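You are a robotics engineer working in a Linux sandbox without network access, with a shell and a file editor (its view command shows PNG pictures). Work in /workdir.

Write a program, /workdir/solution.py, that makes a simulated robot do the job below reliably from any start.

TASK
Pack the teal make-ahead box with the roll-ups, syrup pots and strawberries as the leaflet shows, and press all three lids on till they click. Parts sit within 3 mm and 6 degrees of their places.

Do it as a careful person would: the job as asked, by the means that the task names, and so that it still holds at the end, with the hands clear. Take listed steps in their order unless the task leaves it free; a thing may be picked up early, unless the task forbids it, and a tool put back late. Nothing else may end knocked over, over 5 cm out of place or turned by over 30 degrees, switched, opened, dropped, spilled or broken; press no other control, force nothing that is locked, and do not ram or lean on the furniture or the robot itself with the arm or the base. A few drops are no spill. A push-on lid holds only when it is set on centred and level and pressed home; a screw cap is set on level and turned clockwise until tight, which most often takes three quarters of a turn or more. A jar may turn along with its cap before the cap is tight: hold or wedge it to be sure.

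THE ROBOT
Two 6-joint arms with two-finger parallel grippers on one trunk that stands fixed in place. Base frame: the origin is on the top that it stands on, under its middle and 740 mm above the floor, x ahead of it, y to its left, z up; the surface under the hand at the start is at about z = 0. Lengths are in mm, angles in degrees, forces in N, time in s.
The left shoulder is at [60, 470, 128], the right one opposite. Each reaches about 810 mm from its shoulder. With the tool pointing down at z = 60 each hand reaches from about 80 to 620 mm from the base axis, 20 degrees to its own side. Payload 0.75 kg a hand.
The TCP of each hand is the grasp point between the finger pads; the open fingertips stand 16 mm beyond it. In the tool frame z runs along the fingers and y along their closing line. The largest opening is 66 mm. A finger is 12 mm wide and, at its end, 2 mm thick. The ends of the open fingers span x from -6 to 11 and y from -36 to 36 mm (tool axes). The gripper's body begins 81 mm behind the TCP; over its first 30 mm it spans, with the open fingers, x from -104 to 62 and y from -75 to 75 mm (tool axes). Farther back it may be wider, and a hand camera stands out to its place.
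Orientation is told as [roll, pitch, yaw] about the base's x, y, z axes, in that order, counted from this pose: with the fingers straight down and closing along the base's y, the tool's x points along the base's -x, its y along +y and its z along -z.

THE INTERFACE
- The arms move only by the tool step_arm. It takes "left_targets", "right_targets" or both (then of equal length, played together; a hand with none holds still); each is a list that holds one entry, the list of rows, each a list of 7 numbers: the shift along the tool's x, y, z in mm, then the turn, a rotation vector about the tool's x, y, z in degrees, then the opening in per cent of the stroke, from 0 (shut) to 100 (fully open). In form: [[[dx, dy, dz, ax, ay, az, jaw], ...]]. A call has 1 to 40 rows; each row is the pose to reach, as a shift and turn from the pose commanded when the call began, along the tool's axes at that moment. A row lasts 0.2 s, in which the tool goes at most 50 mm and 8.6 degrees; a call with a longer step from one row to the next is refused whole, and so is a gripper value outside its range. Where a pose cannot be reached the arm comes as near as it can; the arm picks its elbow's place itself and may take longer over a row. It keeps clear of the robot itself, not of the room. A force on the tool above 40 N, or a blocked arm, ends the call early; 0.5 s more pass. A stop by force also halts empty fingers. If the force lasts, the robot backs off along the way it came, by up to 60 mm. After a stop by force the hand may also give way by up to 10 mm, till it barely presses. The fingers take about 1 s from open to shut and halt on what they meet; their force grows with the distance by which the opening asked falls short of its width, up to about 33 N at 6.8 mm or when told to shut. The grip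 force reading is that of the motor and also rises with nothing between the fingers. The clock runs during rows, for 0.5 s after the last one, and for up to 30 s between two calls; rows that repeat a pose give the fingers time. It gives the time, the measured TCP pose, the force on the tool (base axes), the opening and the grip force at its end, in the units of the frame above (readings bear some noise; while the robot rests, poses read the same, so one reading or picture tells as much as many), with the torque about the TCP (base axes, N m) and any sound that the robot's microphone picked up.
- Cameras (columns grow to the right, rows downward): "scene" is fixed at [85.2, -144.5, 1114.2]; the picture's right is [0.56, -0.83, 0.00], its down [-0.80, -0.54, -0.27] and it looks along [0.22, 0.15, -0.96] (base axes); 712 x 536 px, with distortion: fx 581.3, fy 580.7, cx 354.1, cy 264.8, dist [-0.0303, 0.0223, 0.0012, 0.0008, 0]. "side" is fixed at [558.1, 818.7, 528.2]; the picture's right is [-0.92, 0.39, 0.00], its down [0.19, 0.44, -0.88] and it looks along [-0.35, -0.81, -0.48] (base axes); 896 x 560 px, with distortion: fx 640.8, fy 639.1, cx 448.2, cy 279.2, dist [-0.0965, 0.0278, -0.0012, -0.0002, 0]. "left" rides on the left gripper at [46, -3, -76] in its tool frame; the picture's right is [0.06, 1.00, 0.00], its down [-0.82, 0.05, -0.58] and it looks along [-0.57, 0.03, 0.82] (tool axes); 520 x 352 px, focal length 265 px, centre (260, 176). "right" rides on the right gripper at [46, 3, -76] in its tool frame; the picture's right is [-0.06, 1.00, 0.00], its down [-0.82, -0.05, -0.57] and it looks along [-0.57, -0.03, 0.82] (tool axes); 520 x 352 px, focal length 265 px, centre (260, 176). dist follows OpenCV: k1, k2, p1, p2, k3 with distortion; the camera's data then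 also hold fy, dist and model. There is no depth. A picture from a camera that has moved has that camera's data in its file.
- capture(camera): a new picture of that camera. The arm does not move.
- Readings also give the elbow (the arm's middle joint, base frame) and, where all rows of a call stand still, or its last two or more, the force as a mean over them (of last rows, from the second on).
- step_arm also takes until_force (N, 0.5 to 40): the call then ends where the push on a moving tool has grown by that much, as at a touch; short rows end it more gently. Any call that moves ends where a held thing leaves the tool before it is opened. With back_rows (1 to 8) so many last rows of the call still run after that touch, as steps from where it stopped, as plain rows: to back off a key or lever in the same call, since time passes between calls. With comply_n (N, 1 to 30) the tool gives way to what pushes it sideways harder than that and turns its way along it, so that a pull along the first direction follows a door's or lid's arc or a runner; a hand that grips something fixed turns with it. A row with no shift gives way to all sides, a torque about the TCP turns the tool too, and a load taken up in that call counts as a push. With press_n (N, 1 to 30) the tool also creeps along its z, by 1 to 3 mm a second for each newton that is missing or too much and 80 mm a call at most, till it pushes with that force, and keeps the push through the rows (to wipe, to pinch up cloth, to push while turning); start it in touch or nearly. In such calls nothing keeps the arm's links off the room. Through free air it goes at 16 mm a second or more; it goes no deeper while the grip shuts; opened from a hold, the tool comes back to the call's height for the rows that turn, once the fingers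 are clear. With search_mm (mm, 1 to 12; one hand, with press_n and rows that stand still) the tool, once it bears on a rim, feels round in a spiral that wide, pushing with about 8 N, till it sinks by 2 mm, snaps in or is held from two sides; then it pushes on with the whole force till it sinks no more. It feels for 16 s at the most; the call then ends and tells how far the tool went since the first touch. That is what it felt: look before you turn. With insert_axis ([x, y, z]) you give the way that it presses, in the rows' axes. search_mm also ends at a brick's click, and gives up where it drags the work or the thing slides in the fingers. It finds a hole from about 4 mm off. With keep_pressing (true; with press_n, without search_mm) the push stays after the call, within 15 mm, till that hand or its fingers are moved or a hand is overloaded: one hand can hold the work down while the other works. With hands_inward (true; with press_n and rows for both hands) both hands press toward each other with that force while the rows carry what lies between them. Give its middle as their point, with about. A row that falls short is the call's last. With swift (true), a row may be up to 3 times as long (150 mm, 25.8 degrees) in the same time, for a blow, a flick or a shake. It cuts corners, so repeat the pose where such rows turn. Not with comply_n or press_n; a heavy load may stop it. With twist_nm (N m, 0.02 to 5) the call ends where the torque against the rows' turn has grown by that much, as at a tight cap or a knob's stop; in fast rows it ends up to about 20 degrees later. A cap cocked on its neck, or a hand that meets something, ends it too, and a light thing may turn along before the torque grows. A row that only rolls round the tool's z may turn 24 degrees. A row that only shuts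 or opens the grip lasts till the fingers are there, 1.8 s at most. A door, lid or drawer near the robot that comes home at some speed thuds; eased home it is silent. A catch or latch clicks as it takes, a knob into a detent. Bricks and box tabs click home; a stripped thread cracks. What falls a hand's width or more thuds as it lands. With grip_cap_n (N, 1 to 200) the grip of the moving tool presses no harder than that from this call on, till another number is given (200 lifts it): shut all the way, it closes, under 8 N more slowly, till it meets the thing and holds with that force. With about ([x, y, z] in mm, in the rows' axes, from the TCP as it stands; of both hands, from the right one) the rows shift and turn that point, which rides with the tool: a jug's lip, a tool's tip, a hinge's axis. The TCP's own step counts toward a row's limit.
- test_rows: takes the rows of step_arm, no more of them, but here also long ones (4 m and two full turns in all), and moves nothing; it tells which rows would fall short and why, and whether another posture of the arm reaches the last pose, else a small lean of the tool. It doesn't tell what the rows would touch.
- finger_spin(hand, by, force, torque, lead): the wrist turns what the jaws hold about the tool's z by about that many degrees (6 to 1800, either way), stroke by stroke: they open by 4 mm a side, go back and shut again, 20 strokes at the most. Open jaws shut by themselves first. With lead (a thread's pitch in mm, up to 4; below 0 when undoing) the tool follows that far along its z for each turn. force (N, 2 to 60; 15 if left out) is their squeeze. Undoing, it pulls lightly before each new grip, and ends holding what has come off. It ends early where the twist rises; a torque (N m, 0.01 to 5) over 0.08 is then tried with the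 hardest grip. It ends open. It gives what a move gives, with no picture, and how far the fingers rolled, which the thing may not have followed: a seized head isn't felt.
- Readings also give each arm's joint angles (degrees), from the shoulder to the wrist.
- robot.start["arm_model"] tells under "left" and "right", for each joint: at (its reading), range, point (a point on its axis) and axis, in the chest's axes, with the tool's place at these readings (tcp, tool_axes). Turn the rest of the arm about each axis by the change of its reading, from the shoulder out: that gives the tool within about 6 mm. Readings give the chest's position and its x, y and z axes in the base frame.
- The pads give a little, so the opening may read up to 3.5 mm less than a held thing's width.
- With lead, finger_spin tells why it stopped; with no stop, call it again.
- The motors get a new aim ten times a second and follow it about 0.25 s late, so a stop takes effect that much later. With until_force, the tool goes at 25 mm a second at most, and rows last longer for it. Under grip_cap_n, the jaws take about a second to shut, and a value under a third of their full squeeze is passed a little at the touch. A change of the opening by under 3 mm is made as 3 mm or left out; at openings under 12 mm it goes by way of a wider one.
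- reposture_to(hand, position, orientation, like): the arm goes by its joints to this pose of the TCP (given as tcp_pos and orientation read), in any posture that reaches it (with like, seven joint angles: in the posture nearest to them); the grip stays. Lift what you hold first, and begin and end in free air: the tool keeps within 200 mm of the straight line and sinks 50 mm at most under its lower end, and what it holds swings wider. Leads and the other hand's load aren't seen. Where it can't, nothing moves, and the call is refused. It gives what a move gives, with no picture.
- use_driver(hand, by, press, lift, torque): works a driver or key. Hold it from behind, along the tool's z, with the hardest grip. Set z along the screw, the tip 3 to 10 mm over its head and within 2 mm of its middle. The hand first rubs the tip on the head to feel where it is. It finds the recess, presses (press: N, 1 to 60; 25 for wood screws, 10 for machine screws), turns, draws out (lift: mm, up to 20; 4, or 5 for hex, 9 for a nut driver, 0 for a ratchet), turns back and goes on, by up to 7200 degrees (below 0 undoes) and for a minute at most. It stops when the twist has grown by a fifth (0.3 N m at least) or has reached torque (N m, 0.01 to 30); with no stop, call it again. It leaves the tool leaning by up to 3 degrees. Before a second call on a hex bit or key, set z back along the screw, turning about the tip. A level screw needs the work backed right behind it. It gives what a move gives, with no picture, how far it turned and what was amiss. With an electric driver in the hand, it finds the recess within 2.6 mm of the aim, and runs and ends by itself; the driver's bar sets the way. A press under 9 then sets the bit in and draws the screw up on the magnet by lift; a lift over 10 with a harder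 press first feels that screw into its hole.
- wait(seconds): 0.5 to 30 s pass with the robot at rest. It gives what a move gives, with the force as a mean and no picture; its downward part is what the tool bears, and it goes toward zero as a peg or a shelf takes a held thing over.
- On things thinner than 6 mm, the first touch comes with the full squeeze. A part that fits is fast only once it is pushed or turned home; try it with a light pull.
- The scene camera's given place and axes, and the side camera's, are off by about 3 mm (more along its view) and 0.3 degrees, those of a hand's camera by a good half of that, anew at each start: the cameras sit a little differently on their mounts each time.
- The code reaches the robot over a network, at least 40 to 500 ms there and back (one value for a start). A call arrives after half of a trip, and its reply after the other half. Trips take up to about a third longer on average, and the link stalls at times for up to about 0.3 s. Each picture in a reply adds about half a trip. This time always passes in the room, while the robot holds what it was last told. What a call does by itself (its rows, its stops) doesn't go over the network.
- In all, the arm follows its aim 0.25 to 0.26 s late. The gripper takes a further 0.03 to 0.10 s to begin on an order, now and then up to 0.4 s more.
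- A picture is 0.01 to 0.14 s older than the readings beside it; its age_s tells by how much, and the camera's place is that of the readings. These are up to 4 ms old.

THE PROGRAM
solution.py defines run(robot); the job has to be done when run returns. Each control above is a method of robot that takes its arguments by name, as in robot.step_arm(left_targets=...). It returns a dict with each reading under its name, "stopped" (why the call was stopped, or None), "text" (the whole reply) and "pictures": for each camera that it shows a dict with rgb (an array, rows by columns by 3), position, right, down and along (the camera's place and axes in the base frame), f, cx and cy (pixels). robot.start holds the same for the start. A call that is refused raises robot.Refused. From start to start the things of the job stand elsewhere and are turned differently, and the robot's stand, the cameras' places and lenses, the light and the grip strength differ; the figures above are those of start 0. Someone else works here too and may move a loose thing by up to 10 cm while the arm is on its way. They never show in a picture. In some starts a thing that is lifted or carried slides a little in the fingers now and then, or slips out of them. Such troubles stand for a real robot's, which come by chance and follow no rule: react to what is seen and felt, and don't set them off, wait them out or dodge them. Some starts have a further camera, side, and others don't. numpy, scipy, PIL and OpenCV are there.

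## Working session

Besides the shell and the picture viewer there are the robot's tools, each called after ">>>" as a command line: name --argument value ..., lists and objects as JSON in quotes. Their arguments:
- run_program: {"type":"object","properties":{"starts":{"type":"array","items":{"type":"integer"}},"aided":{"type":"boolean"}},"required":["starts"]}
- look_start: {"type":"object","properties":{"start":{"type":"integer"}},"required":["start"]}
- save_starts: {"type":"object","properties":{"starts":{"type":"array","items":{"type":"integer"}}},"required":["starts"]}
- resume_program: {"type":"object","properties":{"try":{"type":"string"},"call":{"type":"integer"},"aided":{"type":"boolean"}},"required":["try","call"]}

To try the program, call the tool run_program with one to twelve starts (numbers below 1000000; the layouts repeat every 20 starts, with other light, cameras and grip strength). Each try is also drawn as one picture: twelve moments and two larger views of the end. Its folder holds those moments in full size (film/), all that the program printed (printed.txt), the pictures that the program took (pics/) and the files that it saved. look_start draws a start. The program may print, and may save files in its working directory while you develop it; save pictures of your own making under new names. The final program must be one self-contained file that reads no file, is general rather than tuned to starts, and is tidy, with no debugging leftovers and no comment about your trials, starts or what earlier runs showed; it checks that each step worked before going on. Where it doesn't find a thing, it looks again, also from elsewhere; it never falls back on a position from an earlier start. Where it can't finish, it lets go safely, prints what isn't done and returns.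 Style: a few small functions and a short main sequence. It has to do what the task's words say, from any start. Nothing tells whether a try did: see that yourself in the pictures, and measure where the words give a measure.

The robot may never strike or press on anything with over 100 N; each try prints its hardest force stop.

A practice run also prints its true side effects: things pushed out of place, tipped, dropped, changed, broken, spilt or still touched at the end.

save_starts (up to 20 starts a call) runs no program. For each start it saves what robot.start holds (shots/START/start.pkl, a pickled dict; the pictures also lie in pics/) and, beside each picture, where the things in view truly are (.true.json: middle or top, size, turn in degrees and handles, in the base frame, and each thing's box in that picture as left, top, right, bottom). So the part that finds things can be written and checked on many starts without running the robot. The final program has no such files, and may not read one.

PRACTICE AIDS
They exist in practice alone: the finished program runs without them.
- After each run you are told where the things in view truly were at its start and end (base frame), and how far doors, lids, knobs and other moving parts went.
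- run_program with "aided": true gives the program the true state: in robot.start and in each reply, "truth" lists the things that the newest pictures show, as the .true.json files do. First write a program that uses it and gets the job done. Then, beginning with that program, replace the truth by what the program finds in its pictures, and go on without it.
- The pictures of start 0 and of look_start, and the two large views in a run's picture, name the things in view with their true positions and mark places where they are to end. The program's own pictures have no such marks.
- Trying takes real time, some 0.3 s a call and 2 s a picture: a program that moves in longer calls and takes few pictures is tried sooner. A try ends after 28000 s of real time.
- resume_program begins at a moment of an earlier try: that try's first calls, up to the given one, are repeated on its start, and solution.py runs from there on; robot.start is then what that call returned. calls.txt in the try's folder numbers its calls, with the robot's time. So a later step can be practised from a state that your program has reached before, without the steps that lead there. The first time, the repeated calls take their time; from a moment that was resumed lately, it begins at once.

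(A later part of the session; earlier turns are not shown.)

>>> run_program --starts '[169,170,171,172,173,174,175,176,177,178,179,180]' --aided true

```text
start 169: the program ran to its end; ended at 1206 s after 600 calls; force stops 0; side effects: none; picture: runs/058_start169/film.png
truly, at the start (base frame, mm): make-ahead box middle [328.0, 100.0, 28.0], turned -89.0 degrees; long divider middle [283.0, -160.0, 27.0], turned -90.0 degrees; short divider middle [243.0, -125.0, 27.0], turned -90.0 degrees; roll-up rack middle [418.0, 449.0, 25.0], turned -97.0 degrees; french toast roll-up middle [484.0, 325.0, 22.0], turned -90.0 degrees; french toast roll-up middle [428.0, 325.0, 22.0], turned -90.0 degrees; french toast roll-up middle [372.0, 325.0, 22.0], turned -90.0 degrees; french toast roll-up middle [316.0, 325.0, 22.0], turned -90.0 degrees; syrup pot middle [260.0, 510.0, 21.0], turned -90.0 degrees; garnish strawberry middle [253.0, 360.0, 21.0], turned -90.0 degrees; syrup pot middle [260.0, 435.0, 21.0], turned -90.0 degrees; garnish strawberry middle [253.0, 285.0, 21.0], turned -90.0 degrees; syrup pot lid middle [140.0, -298.0, 5.0], turned -79.0 degrees; syrup pot lid middle [255.0, -325.0, 9.0], turned -90.0 degrees; make-ahead box lid middle [415.0, -215.0, 18.0], turned -90.0 degrees; roll-up tray middle [365.0, 395.0, 9.0], turned -90.0 degrees
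truly, at the end (base frame, mm): make-ahead box middle [195.0, 76.0, 28.0], turned -90.0 degrees; long divider middle [194.0, 68.0, 27.0], turned 180.0 degrees; short divider middle [195.0, 17.0, 27.0], turned -90.0 degrees; roll-up rack middle [195.0, 132.0, 24.0], turned -90.0 degrees; french toast roll-up middle [220.0, 131.0, 21.0], turned -90.0 degrees; french toast roll-up middle [168.0, 132.0, 21.0], turned -90.0 degrees; french toast roll-up middle [258.0, 131.0, 21.0], turned -90.0 degrees; french toast roll-up middle [131.0, 132.0, 21.0], turned -90.0 degrees; syrup pot middle [148.0, -5.0, 21.0], turned 166.0 degrees; garnish strawberry middle [149.0, 42.0, 20.0], turned -1.0 degrees; syrup pot middle [242.0, -6.0, 21.0], turned -133.0 degrees; garnish strawberry middle [241.0, 39.0, 20.0], turned -1.0 degrees; syrup pot lid middle [242.0, -6.0, 35.0], turned 115.0 degrees; syrup pot lid middle [148.0, -5.0, 35.0], turned -44.0 degrees; make-ahead box lid middle [195.0, 76.0, 63.0], turned -90.0 degrees; roll-up tray middle [365.0, 395.0, 9.0], turned -90.0 degrees
Setback: the pot lid is not where it was
The box is packed and its three lids have clicked.

start 170: the program ran to its end; ended at 978 s after 570 calls; force stops 0; side effects: none; picture: runs/058_start170/film.png
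truly, at the start (base frame, mm): make-ahead box middle [344.0, 45.0, 28.0], turned -88.0 degrees; long divider middle [283.0, -210.0, 27.0], turned -90.0 degrees; short divider middle [243.0, -175.0, 27.0], turned -90.0 degrees; roll-up rack middle [410.0, 430.0, 24.0], turned -90.0 degrees; french toast roll-up middle [484.0, 275.0, 22.0], turned -90.0 degrees; french toast roll-up middle [428.0, 275.0, 22.0], turned -90.0 degrees; french toast roll-up middle [372.0, 275.0, 22.0], turned -90.0 degrees; french toast roll-up middle [316.0, 275.0, 22.0], turned -90.0 degrees; syrup pot middle [260.0, 460.0, 21.0], turned -90.0 degrees; garnish strawberry middle [253.0, 310.0, 21.0], turned -90.0 degrees; syrup pot middle [260.0, 385.0, 21.0], turned -90.0 degrees; garnish strawberry middle [253.0, 235.0, 21.0], turned -90.0 degrees; syrup pot lid middle [68.0, -238.0, 5.0], turned 120.0 degrees; syrup pot lid middle [249.0, -389.0, 9.0], turned 156.0 degrees; make-ahead box lid middle [415.0, -265.0, 18.0], turned -90.0 degrees; roll-up tray middle [365.0, 345.0, 9.0], turned -90.0 degrees
truly, at the end (base frame, mm): make-ahead box middle [203.0, 25.0, 28.0], turned -90.0 degrees; long divider middle [203.0, 17.0, 27.0], turned 0.0 degrees; short divider middle [204.0, -36.0, 27.0], turned -90.0 degrees; roll-up rack middle [203.0, 79.0, 24.0], turned -90.0 degrees; french toast roll-up middle [228.0, 79.0, 21.0], turned -90.0 degrees; french toast roll-up middle [178.0, 80.0, 21.0], turned -90.0 degrees; french toast roll-up middle [268.0, 79.0, 21.0], turned -90.0 degrees; french toast roll-up middle [139.0, 79.0, 21.0], turned -90.0 degrees; syrup pot middle [156.0, -58.0, 21.0], turned -163.0 degrees; garnish strawberry middle [157.0, -11.0, 20.0], turned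 -1.0 degrees; syrup pot middle [251.0, -58.0, 21.0], turned -63.0 degrees; garnish strawberry middle [250.0, -13.0, 20.0], turned 3.0 degrees; syrup pot lid middle [251.0, -58.0, 36.0], turned 180.0 degrees; syrup pot lid middle [156.0, -58.0, 36.0], turned -138.0 degrees; make-ahead box lid middle [204.0, 25.0, 63.0], turned -90.0 degrees; roll-up tray middle [365.0, 345.0, 9.0], turned -90.0 degrees
Setback: the syrup pot is not where it was
The box is packed and its three lids have clicked.

start 171: the program ran to its end; ended at 1131 s after 615 calls; force stops 0; side effects: none; picture: runs/058_start171/film.png
truly, at the start (base frame, mm): make-ahead box middle [372.0, -2.0, 28.0], turned -97.0 degrees; long divider middle [283.0, -260.0, 27.0], turned -90.0 degrees; short divider middle [243.0, -225.0, 27.0], turned -90.0 degrees; roll-up rack middle [405.0, 398.0, 24.0], turned -89.0 degrees; french toast roll-up middle [481.0, 245.0, 22.0], turned -89.0 degrees; french toast roll-up middle [426.0, 244.0, 22.0], turned -89.0 degrees; french toast roll-up middle [370.0, 243.0, 22.0], turned -89.0 degrees; french toast roll-up middle [314.0, 242.0, 22.0], turned -89.0 degrees; syrup pot middle [255.0, 426.0, 21.0], turned -89.0 degrees; garnish strawberry middle [250.0, 275.0, 21.0], turned -89.0 degrees; syrup pot middle [276.0, 364.0, 21.0], turned -61.0 degrees; garnish strawberry middle [252.0, 200.0, 21.0], turned -89.0 degrees; syrup pot lid middle [59.0, -339.0, 5.0], turned 138.0 degrees; syrup pot lid middle [266.0, -430.0, 9.0], turned -121.0 degrees; make-ahead box lid middle [415.0, -315.0, 18.0], turned -90.0 degrees; roll-up tray middle [362.0, 312.0, 9.0], turned -89.0 degrees
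truly, at the end (base frame, mm): make-ahead box middle [196.0, 7.0, 28.0], turned -90.0 degrees; long divider middle [197.0, 0.0, 27.0], turned 0.0 degrees; short divider middle [197.0, -53.0, 27.0], turned -90.0 degrees; roll-up rack middle [196.0, 60.0, 24.0], turned -90.0 degrees; french toast roll-up middle [222.0, 60.0, 21.0], turned -90.0 degrees; french toast roll-up middle [169.0, 61.0, 21.0], turned -90.0 degrees; french toast roll-up middle [259.0, 61.0, 21.0], turned -90.0 degrees; french toast roll-up middle [131.0, 61.0, 21.0], turned -90.0 degrees; syrup pot middle [150.0, -75.0, 21.0], turned -149.0 degrees; garnish strawberry middle [150.0, -29.0, 20.0], turned 0.0 degrees; syrup pot middle [243.0, -75.0, 21.0], turned -44.0 degrees; garnish strawberry middle [242.0, -27.0, 20.0], turned 1.0 degrees; syrup pot lid middle [243.0, -75.0, 36.0], turned -176.0 degrees; syrup pot lid middle [150.0, -75.0, 35.0], turned -46.0 degrees; make-ahead box lid middle [196.0, 7.0, 63.0], turned -90.0 degrees; box lid tray middle [365.0, -315.0, 8.0], turned -90.0 degrees
The box is packed and its three lids have clicked.

start 172: the program ran to its end; ended at 927 s after 571 calls; force stops 0; side effects: none; picture: runs/058_start172/film.png
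truly, at the start (base frame, mm): make-ahead box middle [266.0, -34.0, 28.0], turned -7.0 degrees; long divider middle [283.0, -260.0, 27.0], turned -90.0 degrees; short divider middle [243.0, -225.0, 27.0], turned -90.0 degrees; roll-up rack middle [410.0, 380.0, 24.0], turned -90.0 degrees; french toast roll-up middle [484.0, 225.0, 22.0], turned -90.0 degrees; french toast roll-up middle [428.0, 225.0, 22.0], turned -90.0 degrees; french toast roll-up middle [372.0, 225.0, 22.0], turned -90.0 degrees; french toast roll-up middle [316.0, 225.0, 22.0], turned -90.0 degrees; syrup pot middle [260.0, 410.0, 21.0], turned -90.0 degrees; garnish strawberry middle [253.0, 260.0, 21.0], turned -90.0 degrees; syrup pot middle [260.0, 335.0, 21.0], turned -90.0 degrees; garnish strawberry middle [253.0, 185.0, 21.0], turned -90.0 degrees; syrup pot lid middle [135.0, -312.0, 5.0], turned -47.0 degrees; syrup pot lid middle [255.0, -425.0, 9.0], turned -90.0 degrees; make-ahead box lid middle [415.0, -315.0, 18.0], turned -90.0 degrees; roll-up tray middle [365.0, 295.0, 9.0], turned -90.0 degrees
truly, at the end (base frame, mm): make-ahead box middle [196.0, 2.0, 28.0], turned -90.0 degrees; long divider middle [196.0, -6.0, 27.0], turned 0.0 degrees; short divider middle [197.0, -59.0, 27.0], turned -90.0 degrees; roll-up rack middle [196.0, 56.0, 24.0], turned -90.0 degrees; french toast roll-up middle [223.0, 56.0, 21.0], turned 90.0 degrees; french toast roll-up middle [169.0, 55.0, 21.0], turned -90.0 degrees; french toast roll-up middle [261.0, 56.0, 21.0], turned -90.0 degrees; french toast roll-up middle [131.0, 56.0, 21.0], turned -90.0 degrees; syrup pot middle [150.0, -80.0, 21.0], turned -135.0 degrees; garnish strawberry middle [149.0, -34.0, 20.0], turned 0.0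 degrees; syrup pot middle [243.0, -82.0, 21.0], turned -43.0 degrees; garnish strawberry middle [243.0, -32.0, 20.0], turned 0.0 degrees; syrup pot lid middle [243.0, -82.0, 36.0], turned -37.0 degrees; syrup pot lid middle [150.0, -80.0, 35.0], turned -29.0 degrees; make-ahead box lid middle [196.0, 2.0, 63.0], turned -90.0 degrees; box lid tray middle [365.0, -315.0, 8.0], turned -90.0 degrees
The box is packed and its three lids have clicked.

start 173: the program ran to its end; ended at 949 s after 586 calls; force stops 0; side effects: none; picture: runs/058_start173/film.png
truly, at the start (base frame, mm): make-ahead box middle [271.0, -3.0, 28.0], turned 164.0 degrees; long divider middle [283.0, -260.0, 27.0], turned -90.0 degrees; short divider middle [243.0, -225.0, 27.0], turned -90.0 degrees; roll-up rack middle [410.0, 380.0, 24.0], turned -90.0 degrees; french toast roll-up middle [484.0, 225.0, 22.0], turned -90.0 degrees; french toast roll-up middle [428.0, 225.0, 22.0], turned -90.0 degrees; french toast roll-up middle [372.0, 225.0, 22.0], turned -90.0 degrees; french toast roll-up middle [316.0, 225.0, 22.0], turned -90.0 degrees; syrup pot middle [260.0, 410.0, 21.0], turned -90.0 degrees; garnish strawberry middle [253.0, 260.0, 21.0], turned -90.0 degrees; syrup pot middle [260.0, 335.0, 21.0], turned -90.0 degrees; garnish strawberry middle [253.0, 185.0, 21.0], turned -90.0 degrees; syrup pot lid middle [99.0, -278.0, 5.0], turned -92.0 degrees; syrup pot lid middle [267.0, -443.0, 9.0], turned -103.0 degrees; make-ahead box lid middle [415.0, -315.0, 18.0], turned -90.0 degrees; roll-up tray middle [365.0, 295.0, 9.0], turned -90.0 degrees
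truly, at the end (base frame, mm): make-ahead box middle [195.0, 8.0, 28.0], turned -90.0 degrees; long divider middle [195.0, 1.0, 27.0], turned 180.0 degrees; short divider middle [196.0, -52.0, 27.0], turned -90.0 degrees; roll-up rack middle [196.0, 63.0, 24.0], turned -90.0 degrees; french toast roll-up middle [222.0, 60.0, 21.0], turned 90.0 degrees; french toast roll-up middle [171.0, 63.0, 21.0], turned -90.0 degrees; french toast roll-up middle [261.0, 62.0, 21.0], turned -90.0 degrees; french toast roll-up middle [131.0, 63.0, 21.0], turned -90.0 degrees; syrup pot middle [148.0, -74.0, 21.0], turned -135.0 degrees; garnish strawberry middle [146.0, -25.0, 20.0], turned 2.0 degrees; syrup pot middle [242.0, -74.0, 21.0], turned -44.0 degrees; garnish strawberry middle [241.0, -29.0, 20.0], turned 0.0 degrees; syrup pot lid middle [242.0, -74.0, 35.0], turned -50.0 degrees; syrup pot lid middle [148.0, -74.0, 35.0], turned -74.0 degrees; make-ahead box lid middle [196.0, 9.0, 63.0], turned -90.0 degrees; box lid tray middle [365.0, -315.0, 8.0], turned -90.0 degrees
Setback: the long divider is not where it was
The box is packed and its three lids have clicked.

start 174: the program ran to its end; ended at 1465 s after 822 calls; force stops 0; side effects: none; picture: runs/058_start174/film.png
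truly, at the start (base frame, mm): make-ahead box middle [345.0, 90.0, 28.0], turned -90.0 degrees; long divider middle [283.0, -160.0, 27.0], turned -90.0 degrees; short divider middle [243.0, -125.0, 27.0], turned -90.0 degrees; roll-up rack middle [410.0, 480.0, 24.0], turned -90.0 degrees; french toast roll-up middle [484.0, 325.0, 22.0], turned -90.0 degrees; french toast roll-up middle [428.0, 325.0, 22.0], turned -90.0 degrees; french toast roll-up middle [372.0, 325.0, 22.0], turned -90.0 degrees; french toast roll-up middle [316.0, 325.0, 22.0], turned -90.0 degrees; syrup pot middle [260.0, 510.0, 21.0], turned -90.0 degrees; garnish strawberry middle [253.0, 360.0, 21.0], turned -90.0 degrees; syrup pot middle [260.0, 435.0, 21.0], turned -90.0 degrees; garnish strawberry middle [253.0, 285.0, 21.0], turned -90.0 degrees; syrup pot lid middle [74.0, -246.0, 5.0], turned 179.0 degrees; syrup pot lid middle [255.0, -325.0, 9.0], turned -90.0 degrees; make-ahead box lid middle [415.0, -215.0, 18.0], turned -90.0 degrees; roll-up tray middle [365.0, 395.0, 9.0], turned -90.0 degrees
truly, at the end (base frame, mm): make-ahead box middle [194.0, 73.0, 28.0], turned -90.0 degrees; long divider middle [194.0, 65.0, 27.0], turned -180.0 degrees; short divider middle [195.0, 12.0, 27.0], turned -90.0 degrees; roll-up rack middle [194.0, 127.0, 24.0], turned -90.0 degrees; french toast roll-up middle [219.0, 128.0, 21.0], turned -90.0 degrees; french toast roll-up middle [167.0, 127.0, 21.0], turned -90.0 degrees; french toast roll-up middle [129.0, 127.0, 21.0], turned -90.0 degrees; french toast roll-up middle [257.0, 128.0, 21.0], turned -90.0 degrees; syrup pot middle [147.0, -10.0, 21.0], turned 170.0 degrees; garnish strawberry middle [146.0, 37.0, 20.0], turned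 0.0 degrees; syrup pot middle [241.0, -11.0, 21.0], turned -132.0 degrees; garnish strawberry middle [240.0, 36.0, 20.0], turned 2.0 degrees; syrup pot lid middle [241.0, -11.0, 36.0], turned -121.0 degrees; syrup pot lid middle [147.0, -10.0, 36.0], turned -45.0 degrees; make-ahead box lid middle [194.0, 72.0, 63.0], turned -90.0 degrees; roll-up tray middle [365.0, 395.0, 9.0], turned -90.0 degrees
Setback: stopped in row 8 (left hand): the held thing left the tool; the commanded pose is now the measured one
Setback: the roll-up is not where it was
Setback: the roll-up is not where it was
Setback: the roll-up is not where it was
Setback: stopped in row 6 (left hand): the held thing left the tool; the commanded pose is now the measured one
The box is packed and its three lids have clicked.

start 175: the program ran to its end; ended at 1040 s after 634 calls; force stops 0; side effects: none; picture: runs/058_start175/film.png
truly, at the start (base frame, mm): make-ahead box middle [336.0, -10.0, 28.0], turned -84.0 degrees; long divider middle [283.0, -260.0, 27.0], turned -90.0 degrees; short divider middle [243.0, -225.0, 27.0], turned -90.0 degrees; roll-up rack middle [410.0, 380.0, 24.0], turned -90.0 degrees; french toast roll-up middle [484.0, 225.0, 22.0], turned -90.0 degrees; french toast roll-up middle [428.0, 225.0, 22.0], turned -90.0 degrees; french toast roll-up middle [372.0, 225.0, 22.0], turned -90.0 degrees; french toast roll-up middle [316.0, 225.0, 22.0], turned -90.0 degrees; syrup pot middle [254.0, 420.0, 21.0], turned -49.0 degrees; garnish strawberry middle [253.0, 260.0, 21.0], turned -90.0 degrees; syrup pot middle [260.0, 335.0, 21.0], turned -90.0 degrees; garnish strawberry middle [253.0, 185.0, 21.0], turned -90.0 degrees; syrup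 pot lid middle [132.0, -354.0, 5.0], turned 161.0 degrees; syrup pot lid middle [255.0, -425.0, 9.0], turned -90.0 degrees; make-ahead box lid middle [415.0, -315.0, 18.0], turned -90.0 degrees; roll-up tray middle [365.0, 295.0, 9.0], turned -90.0 degrees
truly, at the end (base frame, mm): make-ahead box middle [193.0, 6.0, 28.0], turned -90.0 degrees; long divider middle [192.0, -2.0, 27.0], turned 0.0 degrees; short divider middle [194.0, -54.0, 27.0], turned -89.0 degrees; roll-up rack middle [192.0, 61.0, 24.0], turned -89.0 degrees; french toast roll-up middle [219.0, 61.0, 21.0], turned 91.0 degrees; french toast roll-up middle [165.0, 60.0, 21.0], turned -89.0 degrees; french toast roll-up middle [257.0, 60.0, 21.0], turned -89.0 degrees; french toast roll-up middle [127.0, 60.0, 21.0], turned -89.0 degrees; syrup pot middle [146.0, -77.0, 21.0], turned -110.0 degrees; garnish strawberry middle [146.0, -30.0, 20.0], turned 0.0 degrees; syrup pot middle [241.0, -76.0, 21.0], turned -63.0 degrees; garnish strawberry middle [238.0, -25.0, 20.0], turned -3.0 degrees; syrup pot lid middle [241.0, -76.0, 35.0], turned -123.0 degrees; syrup pot lid middle [146.0, -76.0, 36.0], turned -35.0 degrees; make-ahead box lid middle [193.0, 6.0, 62.0], turned -90.0 degrees; box lid tray middle [365.0, -315.0, 8.0], turned -90.0 degrees
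The box is packed and its three lids have clicked.

start 176: the program ran to its end; ended at 1289 s after 610 calls; force stops 0; side effects: none; picture: runs/058_start176/film.png
truly, at the start (base frame, mm): make-ahead box middle [338.0, 88.0, 28.0], turned -96.0 degrees; long divider middle [283.0, -160.0, 27.0], turned -90.0 degrees; short divider middle [243.0, -125.0, 27.0], turned -90.0 degrees; roll-up rack middle [410.0, 480.0, 24.0], turned -90.0 degrees; french toast roll-up middle [484.0, 325.0, 22.0], turned -90.0 degrees; french toast roll-up middle [428.0, 325.0, 22.0], turned -90.0 degrees; french toast roll-up middle [372.0, 325.0, 22.0], turned -90.0 degrees; french toast roll-up middle [316.0, 325.0, 22.0], turned -90.0 degrees; syrup pot middle [281.0, 517.0, 21.0], turned -117.0 degrees; garnish strawberry middle [253.0, 360.0, 21.0], turned -90.0 degrees; syrup pot middle [260.0, 435.0, 21.0], turned -90.0 degrees; garnish strawberry middle [253.0, 285.0, 21.0], turned -90.0 degrees; syrup pot lid middle [75.0, -299.0, 5.0], turned -66.0 degrees; syrup pot lid middle [247.0, -334.0, 9.0], turned -33.0 degrees; make-ahead box lid middle [415.0, -215.0, 18.0], turned -90.0 degrees; box lid tray middle [365.0, -215.0, 8.0], turned -90.0 degrees
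truly, at the end (base frame, mm): make-ahead box middle [194.0, 72.0, 28.0], turned -90.0 degrees; long divider middle [194.0, 64.0, 27.0], turned -180.0 degrees; short divider middle [194.0, 10.0, 27.0], turned -90.0 degrees; roll-up rack middle [193.0, 127.0, 24.0], turned -89.0 degrees; french toast roll-up middle [218.0, 126.0, 21.0], turned -90.0 degrees; french toast roll-up middle [166.0, 126.0, 21.0], turned -89.0 degrees; french toast roll-up middle [258.0, 127.0, 21.0], turned -89.0 degrees; french toast roll-up middle [128.0, 126.0, 21.0], turned -89.0 degrees; syrup pot middle [147.0, -12.0, 21.0], turned 138.0 degrees; garnish strawberry middle [146.0, 36.0, 20.0], turned -1.0 degrees; syrup pot middle [241.0, -11.0, 21.0], turned -135.0 degrees; garnish strawberry middle [240.0, 35.0, 20.0], turned 3.0 degrees; syrup pot lid middle [147.0, -12.0, 36.0], turned -96.0 degrees; syrup pot lid middle [241.0, -11.0, 36.0], turned -18.0 degrees; make-ahead box lid middle [194.0, 72.0, 62.0], turned -90.0 degrees; roll-up tray middle [365.0, 395.0, 9.0], turned -90.0 degrees
Setback: the pot lid is not where it was
The box is packed and its three lids have clicked.

start 177: the program ran to its end; ended at 1177 s after 607 calls; force stops 0; side effects: none; picture: runs/058_start177/film.png
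truly, at the start (base frame, mm): make-ahead box middle [348.0, -3.0, 28.0], turned -1.0 degrees; long divider middle [205.0, -293.0, 23.0], turned 92.0 degrees; short divider middle [243.0, -225.0, 27.0], turned -90.0 degrees; roll-up rack middle [410.0, 380.0, 24.0], turned -90.0 degrees; french toast roll-up middle [484.0, 225.0, 22.0], turned -90.0 degrees; french toast roll-up middle [428.0, 225.0, 22.0], turned -90.0 degrees; french toast roll-up middle [372.0, 225.0, 22.0], turned -90.0 degrees; french toast roll-up middle [316.0, 225.0, 22.0], turned -90.0 degrees; syrup pot middle [260.0, 410.0, 21.0], turned -90.0 degrees; garnish strawberry middle [253.0, 260.0, 21.0], turned -90.0 degrees; syrup pot middle [260.0, 335.0, 21.0], turned -90.0 degrees; garnish strawberry middle [253.0, 185.0, 21.0], turned -90.0 degrees; syrup pot lid middle [100.0, -339.0, 5.0], turned -159.0 degrees; syrup pot lid middle [255.0, -425.0, 9.0], turned -90.0 degrees; make-ahead box lid middle [415.0, -315.0, 18.0], turned -90.0 degrees; roll-up tray middle [365.0, 295.0, 9.0], turned -90.0 degrees
truly, at the end (base frame, mm): make-ahead box middle [194.0, 6.0, 28.0], turned -90.0 degrees; long divider middle [194.0, -2.0, 27.0], turned 0.0 degrees; short divider middle [194.0, -54.0, 27.0], turned -90.0 degrees; roll-up rack middle [195.0, 60.0, 24.0], turned -90.0 degrees; french toast roll-up middle [220.0, 60.0, 21.0], turned 90.0 degrees; french toast roll-up middle [170.0, 60.0, 21.0], turned -90.0 degrees; french toast roll-up middle [260.0, 60.0, 21.0], turned -90.0 degrees; french toast roll-up middle [130.0, 61.0, 21.0], turned -90.0 degrees; syrup pot middle [146.0, -77.0, 21.0], turned -120.0 degrees; garnish strawberry middle [146.0, -30.0, 20.0], turned -1.0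 degrees; syrup pot middle [241.0, -77.0, 21.0], turned -44.0 degrees; garnish strawberry middle [240.0, -30.0, 20.0], turned -2.0 degrees; syrup pot lid middle [241.0, -77.0, 36.0], turned -84.0 degrees; syrup pot lid middle [147.0, -77.0, 36.0], turned -30.0 degrees; make-ahead box lid middle [194.0, 6.0, 62.0], turned -90.0 degrees; box lid tray middle [365.0, -315.0, 8.0], turned -90.0 degrees
The box is packed and its three lids have clicked.

start 178: the program ran to its end; ended at 1163 s after 632 calls; force stops 0; side effects: none; picture: runs/058_start178/film.png
truly, at the start (base frame, mm): make-ahead box middle [339.0, 92.0, 28.0], turned 7.0 degrees; long divider middle [162.0, -201.0, 23.0], turned -113.0 degrees; short divider middle [243.0, -125.0, 27.0], turned -90.0 degrees; roll-up rack middle [410.0, 480.0, 24.0], turned -90.0 degrees; french toast roll-up middle [484.0, 325.0, 22.0], turned -90.0 degrees; french toast roll-up middle [428.0, 325.0, 22.0], turned -90.0 degrees; french toast roll-up middle [372.0, 325.0, 22.0], turned -90.0 degrees; french toast roll-up middle [316.0, 325.0, 22.0], turned -90.0 degrees; syrup pot middle [260.0, 510.0, 21.0], turned -90.0 degrees; garnish strawberry middle [253.0, 360.0, 21.0], turned -90.0 degrees; syrup pot middle [260.0, 435.0, 21.0], turned -90.0 degrees; garnish strawberry middle [253.0, 285.0, 21.0], turned -90.0 degrees; syrup pot lid middle [245.0, -245.0, 9.0], turned -90.0 degrees; syrup pot lid middle [255.0, -325.0, 9.0], turned -90.0 degrees; make-ahead box lid middle [415.0, -215.0, 18.0], turned -90.0 degrees; roll-up tray middle [365.0, 395.0, 9.0], turned -90.0 degrees
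truly, at the end (base frame, mm): make-ahead box middle [199.0, 75.0, 28.0], turned -90.0 degrees; long divider middle [199.0, 67.0, 27.0], turned 0.0 degrees; short divider middle [199.0, 15.0, 27.0], turned -90.0 degrees; roll-up rack middle [199.0, 129.0, 24.0], turned -90.0 degrees; french toast roll-up middle [225.0, 129.0, 21.0], turned -89.0 degrees; french toast roll-up middle [172.0, 129.0, 21.0], turned -90.0 degrees; french toast roll-up middle [264.0, 128.0, 21.0], turned -90.0 degrees; french toast roll-up middle [135.0, 129.0, 21.0], turned -90.0 degrees; syrup pot middle [153.0, -7.0, 21.0], turned 168.0 degrees; garnish strawberry middle [152.0, 38.0, 20.0], turned 1.0 degrees; syrup pot middle [246.0, -7.0, 21.0], turned -134.0 degrees; garnish strawberry middle [245.0, 39.0, 20.0], turned 0.0 degrees; syrup pot lid middle [246.0, -7.0, 35.0], turned -46.0 degrees; syrup pot lid middle [153.0, -7.0, 35.0], turned -54.0 degrees; make-ahead box lid middle [199.0, 75.0, 63.0], turned -90.0 degrees; roll-up tray middle [365.0, 395.0, 9.0], turned -90.0 degrees
Setback: the roll-up has tipped in the fingers
Setback: the roll-up is not where it was
The box is packed and its three lids have clicked.

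start 179: the program ran to its end; ended at 1230 s after 595 calls; force stops 0; side effects: none; picture: runs/058_start179/film.png
truly, at the start (base frame, mm): make-ahead box middle [299.0, -30.0, 28.0], turned 4.0 degrees; long divider middle [283.0, -260.0, 27.0], turned -90.0 degrees; short divider middle [243.0, -225.0, 27.0], turned -90.0 degrees; roll-up rack middle [410.0, 380.0, 24.0], turned -90.0 degrees; french toast roll-up middle [484.0, 225.0, 22.0], turned -90.0 degrees; french toast roll-up middle [428.0, 225.0, 22.0], turned -90.0 degrees; french toast roll-up middle [372.0, 225.0, 22.0], turned -90.0 degrees; french toast roll-up middle [316.0, 225.0, 22.0], turned -90.0 degrees; syrup pot middle [260.0, 410.0, 21.0], turned -90.0 degrees; garnish strawberry middle [253.0, 260.0, 21.0], turned -90.0 degrees; syrup pot middle [260.0, 335.0, 21.0], turned -90.0 degrees; garnish strawberry middle [253.0, 185.0, 21.0], turned -90.0 degrees; syrup pot lid middle [94.0, -338.0, 5.0], turned -48.0 degrees; syrup pot lid middle [255.0, -425.0, 9.0], turned -90.0 degrees; make-ahead box lid middle [415.0, -315.0, 18.0], turned -90.0 degrees; roll-up tray middle [365.0, 295.0, 9.0], turned -90.0 degrees
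truly, at the end (base frame, mm): make-ahead box middle [194.0, 1.0, 28.0], turned -90.0 degrees; long divider middle [194.0, -6.0, 27.0], turned 180.0 degrees; short divider middle [194.0, -59.0, 27.0], turned -90.0 degrees; roll-up rack middle [194.0, 55.0, 24.0], turned -90.0 degrees; french toast roll-up middle [221.0, 57.0, 21.0], turned 90.0 degrees; french toast roll-up middle [169.0, 56.0, 21.0], turned -90.0 degrees; french toast roll-up middle [259.0, 56.0, 21.0], turned -90.0 degrees; french toast roll-up middle [129.0, 57.0, 21.0], turned -90.0 degrees; syrup pot middle [147.0, -80.0, 21.0], turned -103.0 degrees; garnish strawberry middle [148.0, -34.0, 20.0], turned -1.0 degrees; syrup pot middle [241.0, -81.0, 21.0], turned -43.0 degrees; garnish strawberry middle [240.0, -34.0, 20.0], turned 0.0 degrees; syrup pot lid middle [241.0, -81.0, 36.0], turned 28.0 degrees; syrup pot lid middle [147.0, -80.0, 35.0], turned -29.0 degrees; make-ahead box lid middle [194.0, 1.0, 63.0], turned -90.0 degrees; box lid tray middle [365.0, -315.0, 8.0], turned -90.0 degrees
Setback: the long divider has tipped in the fingers
The box is packed and its three lids have clicked.

start 180: the program ran to its end; ended at 1273 s after 647 calls; force stops 0; side effects: none; picture: runs/058_start180/film.png
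truly, at the start (base frame, mm): make-ahead box middle [344.0, -11.0, 28.0], turned -83.0 degrees; long divider middle [283.0, -260.0, 27.0], turned -90.0 degrees; short divider middle [243.0, -225.0, 27.0], turned -90.0 degrees; roll-up rack middle [395.0, 359.0, 24.0], turned 87.0 degrees; french toast roll-up middle [484.0, 225.0, 22.0], turned -90.0 degrees; french toast roll-up middle [428.0, 225.0, 22.0], turned -90.0 degrees; french toast roll-up middle [372.0, 225.0, 22.0], turned -90.0 degrees; french toast roll-up middle [316.0, 225.0, 22.0], turned -90.0 degrees; syrup pot middle [260.0, 410.0, 21.0], turned -90.0 degrees; garnish strawberry middle [253.0, 260.0, 21.0], turned -90.0 degrees; syrup pot middle [260.0, 335.0, 21.0], turned -90.0 degrees; garnish strawberry middle [253.0, 185.0, 21.0], turned -90.0 degrees; syrup pot lid middle [132.0, -285.0, 5.0], turned 85.0 degrees; syrup pot lid middle [264.0, -447.0, 9.0], turned -79.0 degrees; make-ahead box lid middle [415.0, -315.0, 18.0], turned -90.0 degrees; roll-up tray middle [365.0, 295.0, 9.0], turned -90.0 degrees
truly, at the end (base frame, mm): make-ahead box middle [184.0, 6.0, 28.0], turned -90.0 degrees; long divider middle [184.0, -2.0, 27.0], turned 0.0 degrees; short divider middle [184.0, -54.0, 27.0], turned -90.0 degrees; roll-up rack middle [185.0, 61.0, 24.0], turned 90.0 degrees; french toast roll-up middle [211.0, 61.0, 21.0], turned 90.0 degrees; french toast roll-up middle [157.0, 59.0, 21.0], turned -90.0 degrees; french toast roll-up middle [248.0, 61.0, 21.0], turned -90.0 degrees; french toast roll-up middle [120.0, 60.0, 21.0], turned -90.0 degrees; syrup pot middle [138.0, -76.0, 21.0], turned -121.0 degrees; garnish strawberry middle [139.0, -32.0, 20.0], turned 3.0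 degrees; syrup pot middle [232.0, -76.0, 21.0], turned -60.0 degrees; garnish strawberry middle [232.0, -29.0, 20.0], turned 1.0 degrees; syrup pot lid middle [232.0, -76.0, 36.0], turned 99.0 degrees; syrup pot lid middle [138.0, -76.0, 35.0], turned -36.0 degrees; make-ahead box lid middle [184.0, 6.0, 62.0], turned -90.0 degrees; box lid tray middle [365.0, -315.0, 8.0], turned -90.0 degrees
Setback: the box is not where it was
The box is packed and its three lids have clicked.
```

```bash
cd /workdir && python3 dev/score.py 058 && python3 dev/bstat.py 058 && cat dev/final.py && python3 dev/final.py 058
```

```text
058_start169  divid: 1.0 divid: 1.7 rack: 1.7 roll-: 1.3 1.9 1.3 1.7 pot: 1.8 0.8 lid: 0.8 1.8 straw: 2.3 1.3 lid: 0.0
058_start170  divid: 1.0 divid: 1.2 rack: 0.7 roll-: 1.3 2.0 1.1 0.7 pot: 0.8 1.3 lid: 1.3 0.8 straw: 1.5 0.9 lid: 1.4
058_start171  divid: 1.4 divid: 1.2 rack: 1.3 roll-: 1.3 0.9 1.2 0.9 pot: 1.3 0.8 lid: 0.8 1.3 straw: 1.0 2.3 lid: 1.4
058_start172  divid: 0.0 divid: 1.0 rack: 0.3 roll-: 0.9 1.6 0.9 0.9 pot: 1.0 1.2 lid: 1.2 1.0 straw: 0.1 2.1 lid: 2.2
058_start173  divid: 1.0 divid: 1.2 rack: 1.2 roll-: 2.5 2.2 1.9 0.7 pot: 0.8 0.8 lid: 0.8 0.8 straw: 3.7! 1.3 lid: 1.0
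058_start174  divid: 0.0 divid: 1.0 rack: 0.3 roll-: 1.3 0.9 0.9 1.3 pot: 0.2 1.2 lid: 1.2 0.2 straw: 1.0 1.3 lid: 1.0
058_start175  divid: 1.4 divid: 0.7 rack: 1.2 roll-: 0.7 2.0 0.7 2.0 pot: 0.8 1.3 lid: 1.3 0.8 straw: 0.1 5.5! lid: 0.0
058_start176  divid: 1.0 divid: 1.0 rack: 1.7 roll-: 1.3 1.1 1.1 1.1 pot: 1.0 1.3 lid: 1.6 0.8 straw: 0.1 0.1 lid: 0.0
058_start177  divid: 0.0 divid: 0.7 rack: 1.0 roll-: 0.3 1.3 0.9 1.7 pot: 1.0 0.8 lid: 0.8 1.3 straw: 1.0 1.0 lid: 1.0
058_start178  divid: 0.0 divid: 0.7 rack: 0.3 roll-: 0.3 0.9 1.6 0.3 pot: 1.3 0.8 lid: 0.8 1.3 straw: 0.9 1.0 lid: 1.0
058_start179  divid: 1.0 divid: 0.7 rack: 0.3 roll-: 1.9 1.3 0.9 1.9 pot: 0.8 0.8 lid: 0.8 0.8 straw: 1.5 1.5 lid: 1.0
058_start180  divid: 1.0 divid: 1.7 rack: 0.7 roll-: 1.1 0.9 1.7 0.3 pot: 1.3 1.3 lid: 2.1 1.3 straw: 1.3 1.5 lid: 0.0
058_start169  insert l z26.2 o40.6>41.8 d(-0.1 -0.3 0.3) True  rel(-1.0 -1.5|-0.0) true(37 46|89) tilt 0>0
058_start169  insert l z29.6 o40.5>44.5 d(0.2 -0.5 0.3) True  rel(1.4 1.1|1.2) true(34 -46|89) tilt 0>0
058_start170  insert l z29.2 o41.2>44.2 d(0.3 -1.8 0.1) True  rel(-0.8 -1.4|3.0) true(37 47|93) tilt 0>0
058_start170  insert l z28.5 o41.4>44.4 d(-0.2 -0.6 -0.7) True  rel(0.7 0.2|0.7) true(35 -46|89) tilt 0>0
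058_start171  insert l z27.4 o40.5>43.0 d(0.1 0.3 0.3) True  rel(-1.0 1.2|0.8) true(34 46|91) tilt 0>0
058_start171  insert l z27.1 o40.5>44.3 d(0.2 0.0 -1.0) True  rel(0.3 0.2|0.3) true(36 -46|90) tilt 0>0
058_start172  insert l z27.8 o40.2>44.2 d(-0.7 0.2 1.5) True  rel(-0.4 1.8|0.7) true(34 47|89) tilt 0>0
058_start172  insert l z27.7 o40.4>44.4 d(0.8 -0.4 1.5) True  rel(-0.2 0.3|1.0) true(36 -47|90) tilt 0>0
058_start173  insert l z29.5 o40.7>42.9 d(-1.1 -0.3 -0.3) True  rel(-1.4 -0.5|1.9) true(37 46|90) tilt 0>0
058_start173  insert l z28.5 o40.7>44.0 d(-1.5 -1.4 1.7) True  rel(-0.4 1.8|3.7) true(33 -49|92) tilt 0>18
058_start174  insert l z28.2 o40.9>44.1 d(0.9 0.1 1.5) True  rel(-0.9 -1.0|1.5) true(37 46|92) tilt 0>0
058_start174  insert l z29.2 o41.3>44.1 d(0.0 0.2 -0.6) True  rel(-0.6 -0.1|2.2) true(36 -48|90) tilt 0>0
058_start175  insert l z30.8 o41.2>44.2 d(-1.5 -0.3 0.3) False rel(-0.2 2.7|3.1) true(32 46|91) tilt 0>18
058_start175  shift  r z32.0 o40.9>44.0 d(-0.5 -0.2 0.3) False rel(-0.7 3.4|-0.2) true(30 45|88) tilt 18>29
058_start175  shift  r z29.9 o40.3>42.8 d(-1.6 0.3 -0.1) False rel(-0.8 2.7|-3.6) true(32 45|82) tilt 29>18
058_start175  shift  r z31.7 o40.6>44.5 d(-1.2 1.0 0.7) True  rel(-0.4 2.3|-0.9) true(31 45|87) tilt 18>29
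058_start175  insert l z28.2 o40.9>44.0 d(0.1 -0.2 -1.5) True  rel(-0.1 0.2|0.4) true(36 -47|90) tilt 0>0
058_start176  insert l z27.6 o40.6>42.3 d(-0.3 0.3 -1.0) True  rel(-0.6 -0.6|2.5) true(36 47|93) tilt 0>0
058_start176  insert l z30.2 o40.7>43.8 d(-0.4 0.5 -1.2) True  rel(-0.8 0.4|0.2) true(36 -47|89) tilt 0>0
058_start177  insert l z28.3 o41.1>43.2 d(-0.3 -1.0 0.1) True  rel(-0.5 -0.2|0.4) true(36 46|88) tilt 0>0
058_start177  insert l z29.0 o40.6>44.7 d(-0.9 0.1 -0.9) True  rel(-0.9 -0.0|0.3) true(36 -48|89) tilt 0>0
058_start178  insert l z28.1 o40.6>43.4 d(0.0 -0.1 0.0) True  rel(-0.8 -0.1|0.7) true(36 46|91) tilt 0>0
058_start178  insert l z28.5 o40.6>44.4 d(0.1 0.1 0.5) True  rel(0.6 -0.7|0.6) true(37 -47|91) tilt 0>0
058_start179  insert l z30.6 o40.2>44.2 d(0.0 -0.1 0.0) True  rel(-0.9 0.9|1.4) true(35 46|90) tilt 0>0
058_start179  insert l z28.6 o40.5>43.7 d(1.2 0.4 -1.8) True  rel(0.5 0.5|0.3) true(35 -46|89) tilt 0>0
058_start180  insert l z26.1 o38.0>43.2 d(-0.4 0.0 -0.5) False rel(-0.2 1.6|5.2) true(34 48|97) tilt 0>0
058_start180  shift  r z33.6 o39.9>43.9 d(0.5 0.9 0.7) True  rel(0.3 0.8|1.4) true(35 48|91) tilt 0>0
058_start180  insert l z27.4 o38.9>42.6 d(1.3 -0.2 -0.1) True  rel(0.9 -1.1|2.5) true(37 -46|93) tilt 0>0
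insert 24 rolled 2 ok 22 unrolled but off 1
shift 1 rolled 0 ok 1 unrolled but off 0
"""final.py RUNPREFIX...: true and believed misses of the loose parts in the box's frame, just before the box lid is fetched"""
import sys; a=sys.argv[1:]; sys.argv=['x']; exec(open('/workdir/dev/lv.py').read().split("if __name__")[0])
import re
G={'rack':('roll-up rack',[(-54.3,0)]),'roll-up':('french toast roll-up',[(-54.3,y) for y in (64.15,-64.15,26.1,-26.1)]),'syrup pot':('syrup pot',[(82.8,47),(82.8,-47)]),'strawberry':('garnish strawberry',[(36.1,47),(36.1,-47)]),
   'long divider':('long divider',[(8,0)]),'short divider':('short divider',[(60.7,0)])}
R={}
for pat in a:
  for f in sorted(glob.glob(f'/workdir/runs/{pat}*/log.pkl')):
    run=f.split('/')[-2]; tr=open(f.replace('log.pkl','trace.txt')).read()
    if '-- fill box lid' not in tr: continue
    n=int(re.findall(r'LOOK (\d+)',tr[:tr.index('-- fill box lid')])[-1]); L=looks(run); line=''
    for k,(name,gs) in G.items():
        for g in gs:
            P=[]
            for m in range(n-4 if k=='strawberry' else n-25,n+12):
                T=L[m]['truth'] if m in L else None
                b=[t for t in T or [] if t['name']=='make-ahead box']
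                if b:
                    B=inv(level(*b[0]['centre'],b[0]['yaw'])); P+=[p[:2]-g for t in T if t['name']==name for p in [carried(B,t['centre'])] if norm(p[:2]-g)<8]
            th=L[n]['things']; B=inv([t for t in th if t[0]=='box'][0][1]); q=[p[:2]-g for t in th if t[0]==k for p in [(B@t[1])[:3,3]] if norm(p[:2]-g)<8]
            if P and q:
                R.setdefault((k,g),[]).append([*np.mean(P,0),*q[0]])
                if k in('rack','roll-up','strawberry'): line+=' %s(%.1f %.1f|%.1f %.1f)'%(k[0:2],*np.mean(P,0),*q[0])
    print(run[:3]+run[9:],line)
for k,v in R.items():
    v=np.array(v); e=norm(v[:,:2],axis=1); print(k,len(v),'true',v[:,:2].mean(0),v[:,:2].std(0),'believed',v[:,2:].mean(0),v[:,2:].std(0),'diff sd',(v[:,:2]-v[:,2:]).std(0),'max %.1f'%e.max())
058169  ra(-1.7 0.0|-1.0 0.5) ro(-0.7 -1.2|0.3 1.2) ro(-1.7 0.2|-1.4 -0.0) ro(-0.7 -1.1|-0.1 -0.2) ro(-1.7 -0.9|-1.9 -0.2) st(0.9 -1.0|1.7 -1.1) st(-2.1 1.0|-1.2 1.5)
058170  ra(-0.7 0.0|-0.6 -0.1) ro(-0.7 0.8|0.2 0.6) ro(-0.7 0.2|-0.4 -0.6) ro(-0.7 -1.1|-0.8 -0.7) ro(-1.7 1.1|-1.0 0.7) st(0.9 0.0|1.3 -1.0) st(-1.1 1.0|-0.3 0.6)
058171  ra(1.3 0.0|1.0 0.4) ro(0.3 -1.2|0.7 1.1) ro(0.3 -0.8|0.1 -0.1) ro(1.3 -0.1|1.4 -0.1) ro(0.3 -0.9|-0.2 -0.2) st(-2.1 -1.0|-1.1 -1.1) st(-0.1 1.0|-0.2 0.4)
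058172  ra(0.3 0.0|0.2 0.1) ro(0.3 0.8|0.1 0.7) ro(-0.3 -0.8|-1.2 -0.6) ro(0.3 0.9|0.0 0.8) ro(1.3 -0.9|0.3 -0.6) st(-2.1 0.0|-1.7 -0.3) st(-0.1 0.0|-0.1 -0.2)
058173  ra(-0.5 1.0|-0.5 0.7) ro(0.3 1.8|0.4 1.4) ro(-0.7 0.2|-0.8 0.3) ro(2.3 0.9|1.8 0.9) ro(-0.7 2.1|-0.6 1.4) st(0.9 -1.0|0.7 -1.4) st(-3.1 -2.0|-1.8 -0.5)
058174  ra(0.3 -0.2|0.1 0.2) ro(-0.7 -1.4|-0.4 -0.4) ro(0.3 -1.1|-0.7 -0.2) ro(-0.7 -1.3|-0.6 -0.4) ro(0.3 -1.1|-0.2 -0.4) st(0.9 -1.0|1.2 -1.2) st(-0.1 -1.0|0.2 -0.7)
058175  ra(-0.7 -0.8|-0.8 -0.2) ro(-0.5 0.1|0.2 0.4) ro(-0.7 -1.6|-0.9 -0.8) ro(-0.7 -0.1|-0.5 0.3) ro(-0.7 -1.7|-0.7 -0.8) st(-5.1 -2.0|-2.8 -0.4) st(-0.1 0.0|-0.1 -0.0)
058176  ra(-1.7 -0.2|-1.3 0.1) ro(-0.7 0.6|-0.5 0.7) ro(-0.5 -1.1|-0.9 -0.5) ro(-0.7 -1.3|-0.2 -0.5) ro(-0.7 -1.1|-0.7 -0.5) st(-0.1 0.0|0.6 -0.8) st(-0.1 0.0|-0.3 -0.8)
058177  ra(-0.7 1.0|-0.2 1.2) ro(0.3 0.8|0.2 1.9) ro(-1.7 0.2|-1.9 0.5) ro(0.3 -0.1|0.1 0.6) ro(-0.7 1.1|-0.7 1.9) st(-0.1 -1.0|0.4 -0.6) st(-0.1 -1.0|0.0 -0.8)
058178  ra(0.3 0.0|-0.1 0.7) ro(1.3 0.8|1.5 1.5) ro(0.3 0.2|-0.6 0.6) ro(0.3 0.5|0.1 1.1) ro(0.3 -0.9|-0.1 0.1) st(-0.1 -1.0|0.2 -0.9) st(0.9 0.0|0.6 0.6)
058179  ra(0.3 0.0|-0.2 0.2) ro(0.3 0.8|-0.3 1.0) ro(-1.7 -0.8|-1.8 -0.4) ro(-1.7 0.9|-1.3 0.8) ro(-0.7 1.1|-0.8 1.0) st(-1.1 -1.0|-0.9 -0.9) st(-1.1 1.0|-0.6 0.6)
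058180  ra(-0.7 0.6|-1.2 0.6) ro(-1.7 -0.2|-0.4 1.5) ro(0.3 0.2|-0.8 0.2) ro(-0.7 0.9|-0.8 1.2) ro(0.3 -0.9|0.1 -0.0) st(-1.1 1.0|-0.5 0.3) st(0.9 1.0|1.1 1.1)
('rack', (-54.3, 0)) 12 true [-0.35  0.11] [0.84 0.49] believed [-0.4   0.37] [0.63 0.38] diff sd [0.38 0.28] max 1.7
('roll-up', (-54.3, 64.15)) 12 true [-0.18  0.25] [0.75 0.97] believed [0.17 0.95] [0.53 0.6 ] diff sd [0.53 0.92] max 1.9
('roll-up', (-54.3, -64.15)) 12 true [-0.56 -0.45] [0.76 0.63] believed [-0.93 -0.14] [0.55 0.45] diff sd [0.48 0.44] max 1.9
('roll-up', (-54.3, 26.1)) 12 true [-0.12 -0.09] [1.04 0.88] believed [-0.08  0.32] [0.85 0.65] diff sd [0.33 0.36] max 2.5
('roll-up', (-54.3, -26.1)) 12 true [-0.37 -0.25] [0.85 1.18] believed [-0.54  0.19] [0.56 0.83] diff sd [0.4  0.53] max 2.2
('syrup pot', (82.8, 47)) 12 true [-0.51  0.3 ] [0.65 0.48] believed [-0.    0.05] [0.59 0.4 ] diff sd [0.2  0.42] max 1.3
('syrup pot', (82.8, -47)) 12 true [-0.61  0.3 ] [0.55 0.58] believed [-0.29 -0.16] [0.39 0.39] diff sd [0.46 0.56] max 1.8
('strawberry', (36.1, 47)) 12 true [-0.68 -0.67] [1.71 0.75] believed [-0.08 -0.8 ] [1.29 0.44] diff sd [0.59 0.64] max 5.5
('strawberry', (36.1, -47)) 12 true [-0.52  0.08] [1.11 0.95] believed [-0.22  0.15] [0.73 0.72] diff sd [0.46 0.61] max 3.7
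('long divider', (8, 0)) 12 true [-0.57 -0.08] [0.45 0.46] believed [-0.43 -0.1 ] [0.24 0.95] diff sd [0.28 0.75] max 1.4
('short divider', (60.7, 0)) 12 true [-0.62  0.51] [0.64 0.45] believed [-0.2   0.28] [0.73 0.36] diff sd [0.52 0.32] max 1.7
```

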